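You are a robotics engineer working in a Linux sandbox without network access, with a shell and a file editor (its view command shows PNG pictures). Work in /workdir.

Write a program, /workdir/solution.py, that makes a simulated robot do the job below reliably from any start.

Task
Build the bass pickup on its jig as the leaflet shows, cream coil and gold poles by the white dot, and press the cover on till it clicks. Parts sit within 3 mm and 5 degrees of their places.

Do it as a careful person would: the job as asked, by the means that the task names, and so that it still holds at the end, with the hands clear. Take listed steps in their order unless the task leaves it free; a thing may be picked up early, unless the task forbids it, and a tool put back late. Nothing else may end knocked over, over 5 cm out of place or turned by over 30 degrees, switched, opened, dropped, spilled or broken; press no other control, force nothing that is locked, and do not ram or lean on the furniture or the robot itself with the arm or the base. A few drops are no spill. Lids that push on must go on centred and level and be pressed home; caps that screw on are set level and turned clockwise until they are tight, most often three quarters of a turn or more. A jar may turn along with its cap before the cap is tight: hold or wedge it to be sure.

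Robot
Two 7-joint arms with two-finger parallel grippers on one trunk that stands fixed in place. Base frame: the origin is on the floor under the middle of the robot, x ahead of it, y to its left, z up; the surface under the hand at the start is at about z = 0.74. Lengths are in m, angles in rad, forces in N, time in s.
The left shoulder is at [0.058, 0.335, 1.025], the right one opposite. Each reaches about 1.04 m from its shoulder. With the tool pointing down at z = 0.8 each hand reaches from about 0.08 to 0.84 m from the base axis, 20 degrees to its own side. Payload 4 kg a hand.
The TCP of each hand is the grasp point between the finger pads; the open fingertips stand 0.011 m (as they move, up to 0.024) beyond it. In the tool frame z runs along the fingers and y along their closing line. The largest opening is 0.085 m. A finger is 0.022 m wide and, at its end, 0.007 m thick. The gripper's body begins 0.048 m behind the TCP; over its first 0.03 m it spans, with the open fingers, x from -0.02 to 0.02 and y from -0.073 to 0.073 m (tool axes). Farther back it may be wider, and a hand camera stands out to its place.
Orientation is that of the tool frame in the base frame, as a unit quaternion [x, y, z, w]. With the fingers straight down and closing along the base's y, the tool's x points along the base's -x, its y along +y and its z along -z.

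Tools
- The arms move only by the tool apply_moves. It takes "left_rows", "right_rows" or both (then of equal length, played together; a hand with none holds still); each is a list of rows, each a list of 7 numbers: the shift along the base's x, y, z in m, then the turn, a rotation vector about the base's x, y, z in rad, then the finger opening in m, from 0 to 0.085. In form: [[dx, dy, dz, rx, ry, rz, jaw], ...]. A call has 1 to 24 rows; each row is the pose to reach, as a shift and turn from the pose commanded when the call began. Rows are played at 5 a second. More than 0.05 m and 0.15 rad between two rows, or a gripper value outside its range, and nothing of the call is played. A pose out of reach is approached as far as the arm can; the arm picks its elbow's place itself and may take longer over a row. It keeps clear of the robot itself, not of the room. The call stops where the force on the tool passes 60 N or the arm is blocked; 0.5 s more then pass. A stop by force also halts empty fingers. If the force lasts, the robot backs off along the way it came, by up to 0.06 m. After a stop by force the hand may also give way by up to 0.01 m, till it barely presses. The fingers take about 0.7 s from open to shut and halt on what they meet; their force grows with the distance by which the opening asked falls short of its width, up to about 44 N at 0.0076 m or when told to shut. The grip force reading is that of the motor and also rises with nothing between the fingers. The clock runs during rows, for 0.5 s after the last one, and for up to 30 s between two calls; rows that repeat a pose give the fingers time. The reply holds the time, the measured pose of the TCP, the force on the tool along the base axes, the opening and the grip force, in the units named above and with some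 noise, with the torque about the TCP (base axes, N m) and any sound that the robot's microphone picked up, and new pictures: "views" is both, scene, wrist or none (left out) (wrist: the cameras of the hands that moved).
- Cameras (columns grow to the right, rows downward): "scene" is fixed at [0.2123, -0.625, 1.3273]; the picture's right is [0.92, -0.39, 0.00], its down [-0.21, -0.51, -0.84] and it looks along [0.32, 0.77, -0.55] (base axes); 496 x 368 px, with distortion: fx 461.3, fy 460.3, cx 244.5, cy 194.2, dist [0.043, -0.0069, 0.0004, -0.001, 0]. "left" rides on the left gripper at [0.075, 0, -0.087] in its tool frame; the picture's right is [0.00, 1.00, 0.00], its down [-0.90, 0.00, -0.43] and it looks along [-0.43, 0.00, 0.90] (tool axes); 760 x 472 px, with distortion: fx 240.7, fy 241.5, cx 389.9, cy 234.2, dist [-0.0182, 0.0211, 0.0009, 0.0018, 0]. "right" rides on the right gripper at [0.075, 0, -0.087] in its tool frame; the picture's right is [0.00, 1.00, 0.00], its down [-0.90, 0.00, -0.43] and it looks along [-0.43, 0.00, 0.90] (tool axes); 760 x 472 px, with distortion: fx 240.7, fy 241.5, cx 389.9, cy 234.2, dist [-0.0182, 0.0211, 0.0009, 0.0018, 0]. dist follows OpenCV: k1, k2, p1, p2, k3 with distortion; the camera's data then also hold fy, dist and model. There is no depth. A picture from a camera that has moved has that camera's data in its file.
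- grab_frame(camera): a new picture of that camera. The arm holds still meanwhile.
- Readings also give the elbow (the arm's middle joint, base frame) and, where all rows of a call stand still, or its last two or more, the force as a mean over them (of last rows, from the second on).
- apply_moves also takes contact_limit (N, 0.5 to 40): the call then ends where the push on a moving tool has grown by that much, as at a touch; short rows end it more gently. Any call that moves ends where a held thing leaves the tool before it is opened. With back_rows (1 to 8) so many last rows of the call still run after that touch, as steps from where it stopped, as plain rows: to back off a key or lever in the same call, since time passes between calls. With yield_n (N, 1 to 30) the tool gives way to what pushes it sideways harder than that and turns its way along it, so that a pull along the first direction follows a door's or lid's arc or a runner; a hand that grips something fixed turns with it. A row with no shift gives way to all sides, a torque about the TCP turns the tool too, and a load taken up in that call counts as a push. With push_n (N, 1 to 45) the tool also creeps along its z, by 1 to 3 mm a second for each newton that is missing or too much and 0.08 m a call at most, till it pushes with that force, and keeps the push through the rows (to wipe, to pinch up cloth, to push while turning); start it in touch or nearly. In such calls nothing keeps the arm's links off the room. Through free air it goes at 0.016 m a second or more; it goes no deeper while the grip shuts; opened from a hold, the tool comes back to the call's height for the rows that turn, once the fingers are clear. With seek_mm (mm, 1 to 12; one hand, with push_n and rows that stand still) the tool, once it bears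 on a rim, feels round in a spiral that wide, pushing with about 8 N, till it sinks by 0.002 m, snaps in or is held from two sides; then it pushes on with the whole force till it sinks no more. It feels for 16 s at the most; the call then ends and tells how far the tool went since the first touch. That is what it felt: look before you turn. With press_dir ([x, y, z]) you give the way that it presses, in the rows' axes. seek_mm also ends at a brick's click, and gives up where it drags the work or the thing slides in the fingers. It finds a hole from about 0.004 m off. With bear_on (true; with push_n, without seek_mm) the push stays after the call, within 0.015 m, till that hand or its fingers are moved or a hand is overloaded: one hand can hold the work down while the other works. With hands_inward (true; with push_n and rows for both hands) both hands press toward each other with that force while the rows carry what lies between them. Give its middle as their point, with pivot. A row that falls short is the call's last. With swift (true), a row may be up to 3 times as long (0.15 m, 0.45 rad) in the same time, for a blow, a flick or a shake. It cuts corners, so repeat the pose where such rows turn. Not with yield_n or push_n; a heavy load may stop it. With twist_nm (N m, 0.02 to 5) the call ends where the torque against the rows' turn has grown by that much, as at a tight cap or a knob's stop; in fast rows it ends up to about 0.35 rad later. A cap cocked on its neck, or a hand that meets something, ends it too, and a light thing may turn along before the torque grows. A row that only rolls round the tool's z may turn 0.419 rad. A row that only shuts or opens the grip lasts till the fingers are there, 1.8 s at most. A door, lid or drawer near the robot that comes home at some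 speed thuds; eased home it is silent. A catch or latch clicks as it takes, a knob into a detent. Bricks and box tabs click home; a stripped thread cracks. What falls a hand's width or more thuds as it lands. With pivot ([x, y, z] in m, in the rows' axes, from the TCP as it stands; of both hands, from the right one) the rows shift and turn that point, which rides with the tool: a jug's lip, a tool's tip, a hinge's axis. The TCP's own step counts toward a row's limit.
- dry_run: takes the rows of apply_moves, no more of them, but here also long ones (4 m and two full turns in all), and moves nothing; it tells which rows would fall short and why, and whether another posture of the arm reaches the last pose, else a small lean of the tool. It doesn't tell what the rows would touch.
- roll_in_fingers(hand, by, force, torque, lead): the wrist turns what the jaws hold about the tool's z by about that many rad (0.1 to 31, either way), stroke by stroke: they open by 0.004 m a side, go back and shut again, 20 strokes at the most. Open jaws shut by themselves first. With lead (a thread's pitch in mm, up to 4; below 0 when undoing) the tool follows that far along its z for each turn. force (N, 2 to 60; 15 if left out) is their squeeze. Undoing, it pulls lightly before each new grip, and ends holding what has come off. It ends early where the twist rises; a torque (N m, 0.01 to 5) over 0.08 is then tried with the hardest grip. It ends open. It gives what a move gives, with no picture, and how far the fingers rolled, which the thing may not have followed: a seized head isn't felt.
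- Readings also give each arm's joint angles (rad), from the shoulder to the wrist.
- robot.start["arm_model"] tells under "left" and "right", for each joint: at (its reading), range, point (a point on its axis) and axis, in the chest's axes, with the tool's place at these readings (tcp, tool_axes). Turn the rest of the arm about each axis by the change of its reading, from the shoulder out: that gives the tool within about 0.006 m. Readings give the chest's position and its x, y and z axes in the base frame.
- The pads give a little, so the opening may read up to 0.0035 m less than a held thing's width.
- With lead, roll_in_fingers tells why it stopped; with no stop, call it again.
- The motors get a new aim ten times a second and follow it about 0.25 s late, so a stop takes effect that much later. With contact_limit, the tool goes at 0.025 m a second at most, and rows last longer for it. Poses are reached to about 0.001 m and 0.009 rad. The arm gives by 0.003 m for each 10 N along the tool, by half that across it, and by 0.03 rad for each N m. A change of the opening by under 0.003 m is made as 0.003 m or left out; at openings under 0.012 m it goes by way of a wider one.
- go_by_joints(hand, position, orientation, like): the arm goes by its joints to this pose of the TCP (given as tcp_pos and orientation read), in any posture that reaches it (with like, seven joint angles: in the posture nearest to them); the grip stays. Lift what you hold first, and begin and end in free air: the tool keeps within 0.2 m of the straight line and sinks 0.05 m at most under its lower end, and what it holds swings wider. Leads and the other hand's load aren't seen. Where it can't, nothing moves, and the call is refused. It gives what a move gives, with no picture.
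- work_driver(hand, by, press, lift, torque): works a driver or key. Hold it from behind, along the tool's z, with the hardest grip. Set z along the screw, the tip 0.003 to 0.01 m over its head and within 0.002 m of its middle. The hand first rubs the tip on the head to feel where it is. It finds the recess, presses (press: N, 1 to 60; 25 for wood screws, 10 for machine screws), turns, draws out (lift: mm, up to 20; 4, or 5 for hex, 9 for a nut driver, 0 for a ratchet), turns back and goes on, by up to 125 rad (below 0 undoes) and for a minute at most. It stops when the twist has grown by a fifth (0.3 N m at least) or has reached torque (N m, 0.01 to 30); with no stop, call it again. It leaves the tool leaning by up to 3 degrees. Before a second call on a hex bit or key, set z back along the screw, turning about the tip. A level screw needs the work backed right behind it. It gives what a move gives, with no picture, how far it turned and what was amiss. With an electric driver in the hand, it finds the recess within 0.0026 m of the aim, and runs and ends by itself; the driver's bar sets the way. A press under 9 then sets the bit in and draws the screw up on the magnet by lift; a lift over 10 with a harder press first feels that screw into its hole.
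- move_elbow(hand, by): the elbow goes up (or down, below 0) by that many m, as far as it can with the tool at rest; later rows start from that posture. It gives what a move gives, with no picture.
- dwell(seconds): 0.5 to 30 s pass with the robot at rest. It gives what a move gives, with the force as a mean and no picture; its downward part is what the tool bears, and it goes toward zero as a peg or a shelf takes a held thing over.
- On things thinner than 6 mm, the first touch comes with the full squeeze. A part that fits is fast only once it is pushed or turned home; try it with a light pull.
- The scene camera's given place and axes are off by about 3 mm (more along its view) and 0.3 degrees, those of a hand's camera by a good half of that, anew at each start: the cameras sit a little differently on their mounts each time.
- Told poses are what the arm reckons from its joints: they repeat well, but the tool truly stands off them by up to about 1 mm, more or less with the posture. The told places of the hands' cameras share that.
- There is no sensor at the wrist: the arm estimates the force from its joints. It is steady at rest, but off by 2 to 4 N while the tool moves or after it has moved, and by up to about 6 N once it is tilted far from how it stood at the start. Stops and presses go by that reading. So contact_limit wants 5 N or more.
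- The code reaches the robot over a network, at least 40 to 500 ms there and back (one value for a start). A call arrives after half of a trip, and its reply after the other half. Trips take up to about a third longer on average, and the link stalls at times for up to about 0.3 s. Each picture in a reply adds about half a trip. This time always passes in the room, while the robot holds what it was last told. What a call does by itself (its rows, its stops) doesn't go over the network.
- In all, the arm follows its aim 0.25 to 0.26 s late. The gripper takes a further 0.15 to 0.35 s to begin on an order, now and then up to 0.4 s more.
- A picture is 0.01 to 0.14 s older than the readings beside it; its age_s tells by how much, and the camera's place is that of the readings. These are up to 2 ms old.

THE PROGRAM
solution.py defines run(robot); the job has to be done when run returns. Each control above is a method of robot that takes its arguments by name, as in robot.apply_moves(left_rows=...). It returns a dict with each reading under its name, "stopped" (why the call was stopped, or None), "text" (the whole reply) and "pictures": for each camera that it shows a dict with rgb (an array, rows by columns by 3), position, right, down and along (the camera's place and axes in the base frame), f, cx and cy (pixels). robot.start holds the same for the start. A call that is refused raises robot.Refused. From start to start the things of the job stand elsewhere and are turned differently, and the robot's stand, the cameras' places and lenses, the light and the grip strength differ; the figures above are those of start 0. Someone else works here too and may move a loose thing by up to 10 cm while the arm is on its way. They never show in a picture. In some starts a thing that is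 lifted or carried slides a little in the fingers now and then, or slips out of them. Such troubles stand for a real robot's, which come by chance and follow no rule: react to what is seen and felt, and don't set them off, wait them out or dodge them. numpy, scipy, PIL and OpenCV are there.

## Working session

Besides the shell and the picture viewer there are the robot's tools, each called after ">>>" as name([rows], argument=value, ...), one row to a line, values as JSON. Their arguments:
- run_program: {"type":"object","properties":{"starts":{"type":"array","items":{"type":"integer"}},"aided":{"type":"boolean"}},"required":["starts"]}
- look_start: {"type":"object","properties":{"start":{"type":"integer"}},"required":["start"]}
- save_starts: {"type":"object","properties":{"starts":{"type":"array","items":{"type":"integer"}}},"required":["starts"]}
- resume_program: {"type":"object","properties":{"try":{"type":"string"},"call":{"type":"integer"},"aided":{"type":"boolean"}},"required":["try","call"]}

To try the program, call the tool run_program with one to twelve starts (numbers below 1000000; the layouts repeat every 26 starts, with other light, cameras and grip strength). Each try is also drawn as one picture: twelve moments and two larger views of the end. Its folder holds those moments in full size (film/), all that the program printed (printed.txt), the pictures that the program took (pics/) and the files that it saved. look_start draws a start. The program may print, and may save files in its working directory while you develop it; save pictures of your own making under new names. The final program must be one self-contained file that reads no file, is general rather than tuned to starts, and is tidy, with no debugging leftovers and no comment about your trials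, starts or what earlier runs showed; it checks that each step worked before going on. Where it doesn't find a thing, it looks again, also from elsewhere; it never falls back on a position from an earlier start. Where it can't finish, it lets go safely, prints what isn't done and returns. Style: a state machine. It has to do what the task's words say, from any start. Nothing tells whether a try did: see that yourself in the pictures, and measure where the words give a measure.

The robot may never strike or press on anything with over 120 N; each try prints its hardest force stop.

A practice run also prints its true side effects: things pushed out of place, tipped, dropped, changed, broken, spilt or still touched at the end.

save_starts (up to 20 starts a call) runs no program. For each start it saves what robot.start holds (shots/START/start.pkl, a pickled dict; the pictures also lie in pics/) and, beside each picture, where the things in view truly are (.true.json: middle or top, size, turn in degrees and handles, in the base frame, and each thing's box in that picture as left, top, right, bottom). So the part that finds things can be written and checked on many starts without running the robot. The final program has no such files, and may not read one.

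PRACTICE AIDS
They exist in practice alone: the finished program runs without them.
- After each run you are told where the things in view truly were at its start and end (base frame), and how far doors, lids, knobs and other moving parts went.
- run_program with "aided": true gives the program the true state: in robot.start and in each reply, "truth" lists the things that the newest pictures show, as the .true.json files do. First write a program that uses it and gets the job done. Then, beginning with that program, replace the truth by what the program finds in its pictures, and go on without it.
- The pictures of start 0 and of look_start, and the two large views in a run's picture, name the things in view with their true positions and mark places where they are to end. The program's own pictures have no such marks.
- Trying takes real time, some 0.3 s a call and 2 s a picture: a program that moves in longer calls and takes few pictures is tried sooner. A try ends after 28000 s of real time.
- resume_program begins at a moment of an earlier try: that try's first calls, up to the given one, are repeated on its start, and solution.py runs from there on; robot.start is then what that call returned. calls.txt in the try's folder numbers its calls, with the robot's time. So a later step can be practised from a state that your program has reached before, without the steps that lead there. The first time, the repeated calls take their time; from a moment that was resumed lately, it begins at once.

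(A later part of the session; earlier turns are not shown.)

>>> run_program(starts=[1070,1073,1075,1080,1087,1088], aided=true)

```text
start 1070: the program ran to its end; ended at 1534 s after 570 calls; force stops 0; side effects: none; picture: runs/034_start1070/film.png
truly, at the start (base frame, m): brass base plate middle [0.496, -0.06, 0.749], turned 121.0 degrees; ferrite bar middle [0.481, 0.087, 0.743], turned -112.0 degrees; cream coil middle [0.74, 0.147, 0.746], turned -119.0 degrees; black coil middle [0.804, 0.218, 0.746], turned 96.0 degrees; gold pole piece middle [0.409, -0.125, 0.751], turned -169.0 degrees; gold pole piece middle [0.745, -0.105, 0.751], turned 65.0 degrees; gold pole piece middle [0.72, -0.029, 0.751], turned 139.0 degrees; gold pole piece middle [0.724, 0.012, 0.751], turned 176.0 degrees; silver pole piece middle [0.774, -0.021, 0.751], turned 171.0 degrees; silver pole piece middle [0.627, -0.102, 0.751], turned -23.0 degrees; silver pole piece middle [0.574, 0.101, 0.751], turned 28.0 degrees; silver pole piece middle [0.467, -0.156, 0.751], turned 27.0 degrees; pickup cover middle [0.763, -0.186, 0.751], turned 44.0 degrees; pole holder middle [0.623, -0.18, 0.747], turned 0.0 degrees; switch tip middle [0.571, -0.549, 0.806], turned -90.0 degrees; knurled nut middle [0.571, -0.549, 0.791], turned -90.0 degrees
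truly, at the end (base frame, m): 
Stopped (not in sight). Not done: cover, pressing the cover home | MB 620 | setbacks: 29

start 1073: the program ran to its end; ended at 1164 s after 425 calls; force stops 0; side effects: none; picture: runs/034_start1073/film.png
truly, at the start (base frame, m): brass base plate middle [0.578, 0.08, 0.749], turned 88.0 degrees; ferrite bar middle [0.697, -0.085, 0.743], turned 3.0 degrees; cream coil middle [0.653, 0.052, 0.746], turned -83.0 degrees; black coil middle [0.714, 0.137, 0.746], turned -97.0 degrees; gold pole piece middle [0.561, -0.388, 0.751], turned 2.0 degrees; gold pole piece middle [0.708, -0.338, 0.751], turned 7.0 degrees; gold pole piece middle [0.445, -0.25, 0.751], turned -37.0 degrees; gold pole piece middle [0.754, -0.314, 0.751], turned 20.0 degrees; silver pole piece middle [0.48, -0.193, 0.751], turned -129.0 degrees; silver pole piece middle [0.714, -0.141, 0.751], turned -61.0 degrees; silver pole piece middle [0.413, -0.22, 0.751], turned 105.0 degrees; silver pole piece middle [0.725, -0.044, 0.751], turned -137.0 degrees; pickup cover middle [0.712, -0.227, 0.751], turned 92.0 degrees; pole holder middle [0.573, -0.28, 0.747], turned 0.0 degrees
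truly, at the end (base frame, m): brass base plate middle [0.588, -0.114, 0.769], turned 90.0 degrees; cream coil middle [0.577, -0.114, 0.774], turned -90.0 degrees; black coil middle [0.599, -0.114, 0.774], turned -90.0 degrees; gold pole piece middle [0.577, -0.086, 0.773], turned 166.0 degrees; gold pole piece middle [0.578, -0.124, 0.773], turned 47.0 degrees; gold pole piece middle [0.577, -0.143, 0.773], turned -2.0 degrees; gold pole piece middle [0.578, -0.105, 0.773], turned 41.0 degrees; silver pole piece middle [0.599, -0.086, 0.773], turned 157.0 degrees; silver pole piece middle [0.599, -0.123, 0.773], turned -43.0 degrees; silver pole piece middle [0.599, -0.143, 0.773], turned 119.0 degrees; silver pole piece middle [0.599, -0.105, 0.773], turned -72.0 degrees; pickup cover middle [0.588, -0.114, 0.773], turned 91.0 degrees; switch tip middle [0.521, -0.649, 0.806], turned -90.0 degrees; knurled nut middle [0.521, -0.649, 0.791], turned -90.0 degrees; black knob middle [0.528, -0.699, 0.805], turned -90.0 degrees; knurled nut middle [0.528, -0.699, 0.791], turned -90.0 degrees
The pickup is built and its cover has clicked home. | MB 562 | setbacks: 15

start 1075: the program ran to its end; ended at 1683 s after 529 calls; force stops 0; side effects: none; picture: runs/034_start1075/film.png
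truly, at the start (base frame, m): brass base plate middle [0.636, 0.218, 0.749], turned -76.0 degrees; ferrite bar middle [0.433, 0.192, 0.743], turned -72.0 degrees; cream coil middle [0.772, 0.203, 0.746], turned 157.0 degrees; black coil middle [0.753, 0.057, 0.746], turned 147.0 degrees; gold pole piece middle [0.637, -0.245, 0.751], turned 7.0 degrees; gold pole piece middle [0.538, 0.072, 0.751], turned -15.0 degrees; gold pole piece middle [0.517, -0.211, 0.751], turned 140.0 degrees; gold pole piece middle [0.529, -0.254, 0.751], turned 151.0 degrees; silver pole piece middle [0.537, -0.057, 0.751], turned -110.0 degrees; silver pole piece middle [0.556, 0.028, 0.751], turned 81.0 degrees; silver pole piece middle [0.535, -0.107, 0.751], turned 3.0 degrees; silver pole piece middle [0.552, 0.126, 0.751], turned 159.0 degrees; pickup cover middle [0.764, -0.211, 0.751], turned -174.0 degrees; pole holder middle [0.623, -0.18, 0.747], turned 0.0 degrees; switch tip middle [0.571, -0.549, 0.806], turned -90.0 degrees; knurled nut middle [0.571, -0.549, 0.791], turned -90.0 degrees
truly, at the end (base frame, m): brass base plate middle [0.638, -0.015, 0.769], turned -90.0 degrees; cream coil middle [0.626, -0.016, 0.774], turned 90.0 degrees; black coil middle [0.649, -0.015, 0.774], turned 90.0 degrees; silver pole piece middle [0.649, 0.013, 0.773], turned 67.0 degrees; pickup cover middle [0.743, -0.054, 0.765], turned -93.0 degrees; black knob middle [0.578, -0.599, 0.805], turned -90.0 degrees; new panel middle [0.579, -0.605, 0.784], turned -82.0 degrees; black knob middle [0.587, -0.658, 0.805], turned -90.0 degrees; knurled nut middle [0.587, -0.658, 0.791], turned -90.0 degrees; guitar body middle [0.673, -0.518, 0.774], turned -90.0 degrees; pole holder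 middle [0.623, -0.18, 0.747], turned 0.0 degrees
Stopped (not in sight). Not done: cover, pressing the cover home | MB 617 | setbacks: 25

start 1080: the program ran to its end; ended at 1572 s after 497 calls; force stops 0; side effects: none; picture: runs/034_start1080/film.png
truly, at the start (base frame, m): brass base plate middle [0.444, 0.065, 0.749], turned -65.0 degrees; ferrite bar middle [0.502, -0.075, 0.743], turned 80.0 degrees; cream coil middle [0.546, 0.127, 0.746], turned 108.0 degrees; black coil middle [0.706, 0.077, 0.746], turned -159.0 degrees; gold pole piece middle [0.568, 0.045, 0.751], turned 5.0 degrees; gold pole piece middle [0.734, -0.013, 0.751], turned 70.0 degrees; gold pole piece middle [0.716, -0.234, 0.751], turned -159.0 degrees; gold pole piece middle [0.416, -0.197, 0.751], turned -152.0 degrees; silver pole piece middle [0.451, -0.224, 0.751], turned 71.0 degrees; silver pole piece middle [0.464, -0.059, 0.751], turned -155.0 degrees; silver pole piece middle [0.68, -0.213, 0.751], turned -89.0 degrees; silver pole piece middle [0.454, -0.153, 0.751], turned 168.0 degrees; pickup cover middle [0.705, -0.131, 0.751], turned 145.0 degrees; pole holder middle [0.573, -0.23, 0.747], turned 0.0 degrees
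truly, at the end (base frame, m): brass base plate middle [0.588, -0.064, 0.769], turned -90.0 degrees; cream coil middle [0.577, -0.064, 0.774], turned 90.0 degrees; black coil middle [0.6, -0.064, 0.774], turned -90.0 degrees; gold pole piece middle [0.577, -0.074, 0.773], turned -42.0 degrees; gold pole piece middle [0.577, -0.055, 0.773], turned 101.0 degrees; gold pole piece middle [0.577, -0.036, 0.773], turned 100.0 degrees; gold pole piece middle [0.578, -0.093, 0.773], turned -133.0 degrees; silver pole piece middle [0.6, -0.092, 0.773], turned 73.0 degrees; silver pole piece middle [0.6, -0.074, 0.773], turned -170.0 degrees; silver pole piece middle [0.6, -0.055, 0.773], turned -76.0 degrees; pickup cover middle [0.705, -0.131, 0.751], turned 145.0 degrees; switch tip middle [0.521, -0.599, 0.806], turned -90.0 degrees; knurled nut middle [0.521, -0.599, 0.791], turned -90.0 degrees; black knob middle [0.528, -0.649, 0.805], turned -90.0 degrees; knurled nut middle [0.528, -0.649, 0.791], turned -90.0 degrees; new panel middle [0.529, -0.655, 0.784], turned -82.0 degrees
Stopped (cannot be got at). Not done: silver pole, cover, pressing the cover home | MB 709 | setbacks: 25

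start 1087: the program ran to its end; ended at 1188 s after 488 calls; force stops 0; side effects: none; picture: runs/034_start1087/film.png
truly, at the start (base frame, m): brass base plate middle [0.584, 0.312, 0.749], turned 71.0 degrees; ferrite bar middle [0.752, 0.152, 0.743], turned 99.0 degrees; cream coil middle [0.58, 0.205, 0.746], turned 20.0 degrees; black coil middle [0.714, 0.076, 0.746], turned 3.0 degrees; gold pole piece middle [0.509, -0.206, 0.751], turned 161.0 degrees; gold pole piece middle [0.68, -0.168, 0.751], turned 94.0 degrees; gold pole piece middle [0.747, -0.146, 0.751], turned 173.0 degrees; gold pole piece middle [0.47, 0.063, 0.751], turned 150.0 degrees; silver pole piece middle [0.608, 0.152, 0.751], turned -88.0 degrees; silver pole piece middle [0.418, 0.009, 0.751], turned 177.0 degrees; silver pole piece middle [0.693, -0.127, 0.751], turned 50.0 degrees; silver pole piece middle [0.655, 0.142, 0.751], turned 81.0 degrees; pickup cover middle [0.702, -0.018, 0.751], turned 66.0 degrees; pole holder middle [0.573, -0.13, 0.747], turned 0.0 degrees; switch tip middle [0.521, -0.499, 0.806], turned -90.0 degrees; knurled nut middle [0.521, -0.499, 0.791], turned -90.0 degrees
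truly, at the end (base frame, m): brass base plate middle [0.588, 0.035, 0.769], turned 90.0 degrees; cream coil middle [0.576, 0.035, 0.774], turned -90.0 degrees; black coil middle [0.599, 0.036, 0.774], turned -89.0 degrees; gold pole piece middle [0.577, 0.007, 0.773], turned 170.0 degrees; gold pole piece middle [0.576, 0.026, 0.773], turned 99.0 degrees; gold pole piece middle [0.576, 0.045, 0.773], turned -158.0 degrees; gold pole piece middle [0.576, 0.064, 0.773], turned 59.0 degrees; silver pole piece middle [0.599, 0.064, 0.773], turned -78.0 degrees; silver pole piece middle [0.6, 0.007, 0.773], turned -160.0 degrees; silver pole piece middle [0.6, 0.045, 0.773], turned 75.0 degrees; silver pole piece middle [0.6, 0.026, 0.773], turned 76.0 degrees; pickup cover middle [0.588, 0.035, 0.773], turned 91.0 degrees; switch tip middle [0.521, -0.499, 0.806], turned -90.0 degrees; knurled nut middle [0.521, -0.499, 0.791], turned -90.0 degrees; new panel middle [0.529, -0.555, 0.784], turned -82.0 degrees; black knob middle [0.537, -0.608, 0.805], turned -90.0 degrees
The pickup is built and its cover has clicked home. | MB 545 | setbacks: 17

start 1088: the program ran to its end; ended at 1221 s after 426 calls; force stops 0; side effects: none; picture: runs/034_start1088/film.png
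truly, at the start (base frame, m): brass base plate middle [0.6, 0.2, 0.749], turned 104.0 degrees; ferrite bar middle [0.534, 0.01, 0.743], turned 160.0 degrees; cream coil middle [0.621, 0.077, 0.746], turned 54.0 degrees; black coil middle [0.767, -0.082, 0.746], turned 70.0 degrees; gold pole piece middle [0.544, -0.084, 0.751], turned -37.0 degrees; gold pole piece middle [0.556, -0.301, 0.751], turned 148.0 degrees; gold pole piece middle [0.667, -0.166, 0.751], turned 26.0 degrees; gold pole piece middle [0.435, -0.091, 0.751], turned 133.0 degrees; silver pole piece middle [0.72, -0.028, 0.751], turned -8.0 degrees; silver pole piece middle [0.667, -0.297, 0.751], turned 79.0 degrees; silver pole piece middle [0.508, -0.047, 0.751], turned 121.0 degrees; silver pole piece middle [0.496, -0.217, 0.751], turned 92.0 degrees; pickup cover middle [0.77, -0.247, 0.751], turned -115.0 degrees; pole holder middle [0.623, -0.23, 0.747], turned 0.0 degrees; switch tip middle [0.571, -0.599, 0.806], turned -90.0 degrees; knurled nut middle [0.571, -0.599, 0.791], turned -90.0 degrees
truly, at the end (base frame, m): brass base plate middle [0.639, -0.065, 0.769], turned 90.0 degrees; cream coil middle [0.628, -0.065, 0.774], turned 90.0 degrees; pickup cover middle [0.639, -0.065, 0.773], turned -90.0 degrees; switch tip middle [0.571, -0.599, 0.806], turned -90.0 degrees; knurled nut middle [0.571, -0.599, 0.791], turned -90.0 degrees; black knob middle [0.578, -0.649, 0.805], turned -90.0 degrees; knurled nut middle [0.578, -0.649, 0.791], turned -90.0 degrees; new panel middle [0.579, -0.655, 0.784], turned -82.0 degrees; black knob middle [0.587, -0.708, 0.805], turned -90.0 degrees; knurled nut middle [0.587, -0.708, 0.791], turned -90.0 degrees; guitar body middle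 [0.673, -0.568, 0.774], turned -90.0 degrees; pole holder middle [0.623, -0.23, 0.747], turned 0.0 degrees
The pickup is built and its cover has clicked home. | MB 558 | setbacks: 12
```

```bash
cd /workdir; ls; wc -l p?_*.py; cat mk.sh; ls runs | tail -12
```

```text
bak
base.py
calib.pkl
cam.py
crop.py
dev_collect.py
dev_load.py
dev_log.py
dv.py
e1.py
e2.py
ed.py
fit0.py
har_edge.py
inj_at.py
inj_drop.py
inj_edge.py
inj_fly.py
inj_off.py
inj_slide.py
last.sh
lg.py
lg2.py
lg3.sh
lst.py
lst.txt
mk.sh
p1_core.py
p2_shapes.py
p3_vision.py
p4_arm.py
p5_bench.py
p6_plan.py
p7_job.py
pics
runs
shots
solution.py
start0
t1.py
t10.py
t11.py
t12.py
t13.py
t14.py
t15.py
t16.py
t17.py
t18.py
t19.py
t2.py
t20.py
t21.py
t22.py
t23.py
t24.py
t25.py
t26.py
t27.py
t28.py
t29.py
t3.py
t30.py
t31.py
t32.py
t33.py
t34.py
t35.py
t36.py
t37.py
t38.py
t39.py
t4.py
t5.py
t6.py
t7.py
t8.py
t9.py
v
x005.npy
   83 p1_core.py
  207 p2_shapes.py
  572 p3_vision.py
  195 p4_arm.py
  150 p5_bench.py
  252 p6_plan.py
  536 p7_job.py
 1995 total
#!/bin/bash
cd /workdir
if [ "$1" = final ]; then cat p[1-8]_*.py | grep -v '# DEV$' > solution.py; else cat p[1-8]_*.py dev_log.py $1 > solution.py; fi
python -c "import ast;ast.parse(open('solution.py').read())"
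032_start1050
032_start1053
032_start1061
033_start1069
033_start1071
033_start1078
034_start1070
034_start1073
034_start1075
034_start1080
034_start1087
034_start1088
```

```bash
cd /workdir; cat p1_core.py p2_shapes.py
```

```text
from dataclasses import dataclass, field
from functools import cache, cached_property, partial
from itertools import chain, product

import cv2
import numpy as np
from scipy.spatial.transform import Rotation

MM = 0.001
DEG = np.pi / 180


# --------------------------------------------------------------------------------------
# Poses (4 x 4 matrices)
# --------------------------------------------------------------------------------------

def pose(position=(0, 0, 0), turn=(0, 0, 0)):
    """A pose from a position and a rotation vector."""
    result = np.eye(4)
    result[:3, :3] = Rotation.from_rotvec(turn).as_matrix()
    result[:3, 3] = position
    return result


def flat(x, y, z, yaw):
    return pose((x, y, z), (0, 0, yaw))


def shifted(start, shift):
    """The pose moved along the base's axes."""
    return pose(shift) @ start


def raised(start, height):
    return shifted(start, (0, 0, height))


def carry(frame, points):
    """Points given in a frame, in the frame's parent."""
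    return np.asarray(points, float) @ frame[:3, :3].T + frame[:3, 3]


def inverse(frame):
    return np.linalg.inv(frame)


def turn_of(frame):
    return Rotation.from_matrix(frame[:3, :3]).as_rotvec()


def yaw_of(frame):
    return np.arctan2(frame[1, 0], frame[0, 0])


def tilt_of(frame):
    """The angle between a frame's z and the vertical, whichever end is up."""
    return np.arccos(min(1.0, abs(frame[2, 2])))


def wrapped(angle, period=2 * np.pi):
    return (angle + period / 2) % period - period / 2


POINTING_DOWN = pose(turn=(0, np.pi, 0))
HALF_TURN = pose(turn=(0, 0, np.pi))


def tool_pose(position, yaw, lean=(0, 0)):
    """The tool pointing down, turned by yaw, with its tip then swung along lean (x, y; rad)."""
    return pose(position, (lean[1], -lean[0], 0)) @ flat(0, 0, 0, yaw) @ POINTING_DOWN


def tool_angles(tool):
    """The yaw and the lean of a tool pose."""
    out = tool[:2, 2]
    lean = out * np.arccos(np.clip(-tool[2, 2], -1, 1)) / max(np.linalg.norm(out), 1e-9)
    return yaw_of(pose(turn=(-lean[1], lean[0], 0)) @ tool @ POINTING_DOWN), lean


def close(first, second, distance, angle):
    """Whether two poses differ by less than a distance and an angle."""
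    offset = inverse(first) @ second
    return np.linalg.norm(offset[:3, 3]) < distance and np.linalg.norm(turn_of(offset)) < angle


# --------------------------------------------------------------------------------------
# Shapes. A thing's frame lies in the middle of its foot, with x along its length.
# An edge sample is a row of 10: point, tangent, outward direction, and whether the inner
# side is the brighter (1), the darker (-1) or either (0).
# --------------------------------------------------------------------------------------

HOLE_ROW = np.array([-28.5, -9.5, 9.5, 28.5]) * MM
ROW_OFFSET = 11.3 * MM
POLE_RADIUS = 4.75 * MM
POLE_LENGTH = 22 * MM


def ring(x, y, z, radius, count, shade=0):
    angle = (np.arange(count) + 0.5) * 2 * np.pi / count
    cos, sin, zero = np.cos(angle), np.sin(angle), np.zeros(count)
    return np.column_stack([x + radius * cos, y + radius * sin, zero + z,
                            -sin, cos, zero, cos, sin, zero, zero + shade])


def outline(corners, z, spacing, spare=1.5 * MM, least=3):
    """Samples along a counter-clockwise polygon, clear of its corners."""
    rows = []
    for start, end in zip(corners, np.roll(corners, -1, 0)):
        length = np.linalg.norm(end - start)
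        tx, ty = (end - start) / length
        for run in np.linspace(spare, length - spare, max(least, int(length / spacing))):
            rows.append([start[0] + tx * run, start[1] + ty * run, z, tx, ty, 0, ty, -tx, 0, 0])
    return np.array(rows)


def rectangle(half_x, half_y):
    return np.array([(1, -1), (1, 1), (-1, 1), (-1, -1)]) * (half_x, half_y)


def box(low, high):
    return np.array(list(product(*zip(low, high))))


def coil_outline():
    rows = []
    for sx, sy in product((-1, 1), repeat=2):
        arc = ring(sx * 34 * MM, sy * 2 * MM, 13 * MM, 9 * MM, 16)
        rows.append(arc[(arc[:, 6] * sx > 0) & (arc[:, 7] * sy > 0)])
    straight = outline(rectangle(34 * MM, 11 * MM), 13 * MM, 4 * MM)
    return np.vstack(rows + [straight[straight[:, 6] == 0]])


def holes(xs, ys, z, radius, count, shade=-1):
    return np.vstack([ring(x, y, z, radius, count, shade) for x in xs for y in ys])


@dataclass(eq=False)
class Shape:
    """A block with an outline (rim), marks on its top and a colour relative to the table's."""
    name: str
    size: np.ndarray
    face: float
    colour: tuple
    rim: np.ndarray
    wall: float = 0.0
    marks: np.ndarray = field(default_factory=lambda: np.zeros((0, 10)))
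    solids: list = field(default_factory=list)

    def edges(self, eye):
        """What shows from the eye: the outline against the background, and the marks."""
        level = self.rim[:, 2].max(initial=0)
        facing = ((eye - self.rim[:, :3]) * self.rim[:, 6:9]).sum(1) > 0
        foot = self.rim[facing != (eye[2] < level - self.wall)]
        foot[:, 2] -= self.wall
        return np.vstack([self.rim[facing != (eye[2] > level)], foot] + [self.marks] * int(eye[2] > level))

    def body_points(self):
        """Points that show the shape's colour."""
        points = np.full((21, 3), self.face)
        points[:, 0] = np.linspace(-0.36, 0.36, len(points)) * self.size[0]
        points[:, 1] = np.resize((-0.38, 0.38), len(points)) * self.size[1]
        return points

    def corners(self, margin=0.0):
        half = self.size[:2] / 2 + margin
        return box((*-half, 0), (*half, self.size[2]))


class Pole(Shape):
    def edges(self, eye):
        """The ends that show from the eye and the two sides of the barrel."""
        toward = eye[:2] / max(np.linalg.norm(eye[:2]), 1e-9)
        rows = []
        for end, shoulder, shows in ((POLE_LENGTH, POLE_LENGTH - MM, eye[2] > POLE_LENGTH + 0.02),
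                                     (0, MM, eye[2] < -0.02)):
            circle = ring(0, 0, shoulder, POLE_RADIUS, 20)
            if shows:
                rows += [circle, ring(0, 0, end, POLE_RADIUS - MM, 12)]
            else:
                rows.append(circle[circle[:, 6:8] @ toward > 0.3])
        slant = np.linalg.norm(eye[:2]) / np.linalg.norm(eye)
        for sign, z in product((-1, 1), np.linspace(2 * MM, 20 * MM, int(12 * slant))):
            nx, ny = -sign * toward[1], sign * toward[0]
            rows.append([[nx * POLE_RADIUS, ny * POLE_RADIUS, z, 0, 0, 1, nx, ny, 0, 0]])
        return np.vstack(rows)


class Barrel(Shape):
    def edges(self, eye):
        """The streaks of light and shade along the side of a pole that faces the eye."""
        angles = np.arctan2(eye[1], eye[0]) + np.arcsin(np.linspace(-0.9, 0.9, 7))
        return np.array([[POLE_RADIUS * cos, POLE_RADIUS * sin, z, 0, 0, 1, -sin, cos, 0, 0]
                         for cos, sin in zip(np.cos(angles), np.sin(angles)) for z in np.linspace(4, 18, 6) * MM])


class CoilOnEdge(Shape):
    def edges(self, eye):
        """Both flanges' rims where they face the eye, and all of a flange whose face shows."""
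        rim, marks = (stood_up(rows) for rows in (self.rim, self.marks))
        facing = ((eye - rim[:, :3]) * rim[:, 6:9]).sum(1) > 0.03
        across = np.eye(10)[1]
        rows = [rim[facing] + y * across for y in millimetres(-6.5, -5.3, 5.3, 6.5)]
        if abs(eye[1]) > 0.25 * np.linalg.norm(eye):
            rows.append(np.vstack([rim[~facing], marks]) + np.sign(eye[1]) * 6.5 * MM * across)
        return np.vstack(rows)

    def body_points(self):
        return super().body_points() * (1, 0.4, 1)


def stood_up(rows):
    """Edge samples of a coil's face, laid into the middle plane of a coil that stands on its edge."""
    rows = rows[:, [0, 2, 1, 3, 5, 4, 6, 8, 7, 9]]
    rows[:, 1], rows[:, 2] = 0, rows[:, 2] + 11 * MM
    return rows


def millimetres(*values):
    return np.array(values, float) * MM


def blocks(*sizes):
    """Boxes on the foot, mirrored in x and y: (x, y, half length, half width, height) in mm."""
    return [box((sx * x - dx, sy * y - dy, 0), (sx * x + dx, sy * y + dy, z)) * MM
            for x, y, dx, dy, z in sizes for sx, sy in product((-1, 1), repeat=2)]


# A colour is a range each of brightness, of red over green and of green over blue.
PLATE_CORNERS = millimetres((46, -25), (46, -7), (60, -7), (60, 7), (46, 7), (46, 25))
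COIL_MARKS = np.vstack([holes(HOLE_ROW, [0], 13 * MM, 5.05 * MM, 16),
                        holes(millimetres(-38.2, 38.2), [0], 13 * MM, 1.9 * MM, 8)])
BAR_RIM = outline(rectangle(31.85 * MM, 5.95 * MM), 5.65 * MM, 1.5 * MM, least=12)
BAR_EDGE_RIM = outline(rectangle(31.85 * MM, 2.85 * MM), 11.75 * MM, 1.5 * MM, MM, least=12)
COPPER = ((0.25, 1.8), (0.47, 1.05), (0.3, 0.58))
JIG_SCREWS = holes(millimetres(-69, 69), millimetres(-39, 39), 20.2 * MM, 3.5 * MM, 16, 1)
JIG_DOT = ring(0, 38 * MM, 20 * MM, 7 * MM, 32, 1)

JIG = Shape("jig", millimetres(160, 100, 20), 20 * MM, ((0.25, 0.85), (0.27, 0.85), (0.02, 0.36)),
            outline(rectangle(80 * MM, 50 * MM), 19.5 * MM, 8 * MM, 4 * MM), 19.5 * MM,
            np.vstack([JIG_SCREWS, JIG_DOT]), blocks((40, 25, 40, 25, 20), (54, 0, 2, 2, 28)))
JIG_MARKS = Shape("jig's marks", JIG.size, JIG.face, JIG.colour, np.zeros((0, 10)), 0.0, JIG.marks)
HOLDER = Shape("pole holder", millimetres(144, 72, 15), 15 * MM,
               ((0.65, 1.4), (0.18, 0.45), (0.2, 0.46)),
               outline(rectangle(72 * MM, 36 * MM), 15 * MM, 6 * MM), 15 * MM)
PLATE = Shape("base plate", millimetres(120, 50, 17.5), 1.5 * MM,
              ((0.3, 2.5), (-0.15, 0.65), (0.42, 1.2)),
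              outline(np.vstack([PLATE_CORNERS, -PLATE_CORNERS]), 1.5 * MM, 3 * MM), 1.5 * MM,
              holes(millimetres(-54, 54), [0], 1.1 * MM, 2.5 * MM, 12, 0),
              blocks((23, 12.5, 23, 12.5, 1.5), (53, 0, 7, 7, 1.5), (20, 21.5, 20, 1, 7.5),
                     (38.2, 11.3, 1.5, 1.5, 17.5)))
BAR = Shape("ferrite bar", millimetres(64, 12, 6), 6 * MM, ((0.3, 0.72), (-0.1, 0.14), (-0.15, 0.1)),
            BAR_RIM, 5.2 * MM, BAR_RIM[BAR_RIM[:, 3] == 0])
CREAM = Shape("cream coil", millimetres(86, 22, 13), 13 * MM, ((0.95, 2.5), (-0.1, 0.16), (0.09, 0.34)),
              coil_outline(), 0.6 * MM, COIL_MARKS)
BLACK = Shape("black coil", millimetres(86, 22, 13), 13 * MM, ((0.12, 0.52), (-0.12, 0.2), (-0.15, 0.16)),
              coil_outline(), 0.6 * MM, COIL_MARKS)
COVER = Shape("cover", millimetres(92, 50, 21), 21 * MM, ((0.25, 1.2), (0.85, 2.0), (-0.15, 0.15)),
              outline(rectangle(46 * MM, 25 * MM), 21 * MM, 4 * MM, 4 * MM), 21 * MM,
              holes(HOLE_ROW, (-ROW_OFFSET, ROW_OFFSET), 21 * MM, 5.6 * MM, 12))
GOLD = Pole("gold pole", millimetres(9.5, 9.5, 22), POLE_LENGTH,
            ((0.2, 2.5), (-0.15, 0.7), (0.3, 1.3)), ring(0, 0, POLE_LENGTH, POLE_RADIUS, 16))
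SILVER = Pole("silver pole", GOLD.size, POLE_LENGTH,
              ((0.3, 2.5), (-0.15, 0.2), (-0.15, 0.2)), GOLD.rim)
POLE_HEAD = Shape("pole's head", GOLD.size, POLE_LENGTH, GOLD.colour,
                  ring(0, 0, POLE_LENGTH - MM, POLE_RADIUS, 24), 0.0,
                  ring(0, 0, POLE_LENGTH, POLE_RADIUS - MM, 16))
POLE_BARREL = Barrel("pole's barrel", GOLD.size, POLE_LENGTH, GOLD.colour, GOLD.rim)
ON_EDGE = {coil: CoilOnEdge(coil.name + " on its edge", millimetres(86, 13, 22), 21 * MM, COPPER,
                            coil.rim, 0.0, coil.marks) for coil in (CREAM, BLACK)}
ON_EDGE[BAR] = Shape("ferrite bar on its edge", millimetres(64, 6, 12), 12 * MM, BAR.colour,
                     BAR_EDGE_RIM, 11.4 * MM, BAR_EDGE_RIM)
LAID_FLAT = {on_edge: shape for shape, on_edge in ON_EDGE.items()}
BARS = (BAR, ON_EDGE[BAR])
TABLE_COLOUR = ((0.5, 1.3), (-0.07, 0.09), (-0.08, 0.09))


def tip_length(width):
    """How far the fingertips stand beyond the TCP at this opening."""
    return np.interp(width, millimetres(0, 22, 35, 50, 60, 70, 85),
                     millimetres(24, 24, 23.1, 21, 18.9, 16.3, 11.2))


def finger_hulls(width):
    """Corner points, in the tool frame, of each finger's pad, back and links."""
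    gap, tip = width / 2, tip_length(width)
    pad = box((-11 * MM, gap, tip - 40 * MM), (11 * MM, gap + 7 * MM, tip))
    back = box((-9 * MM, gap + 7 * MM, tip - 50 * MM), (9 * MM, gap + 15 * MM, tip - 11 * MM))
    links = np.vstack([box((-19 * MM, gap + 2 * MM, tip - 46 * MM), (19 * MM, gap + 22 * MM, tip - 38 * MM)),
                       box((-20 * MM, 8 * MM, -70 * MM), (20 * MM, 73 * MM, -55 * MM))])
    return [hull * (1, sign, 1) for hull in (pad, back, links) for sign in (-1, 1)]
```

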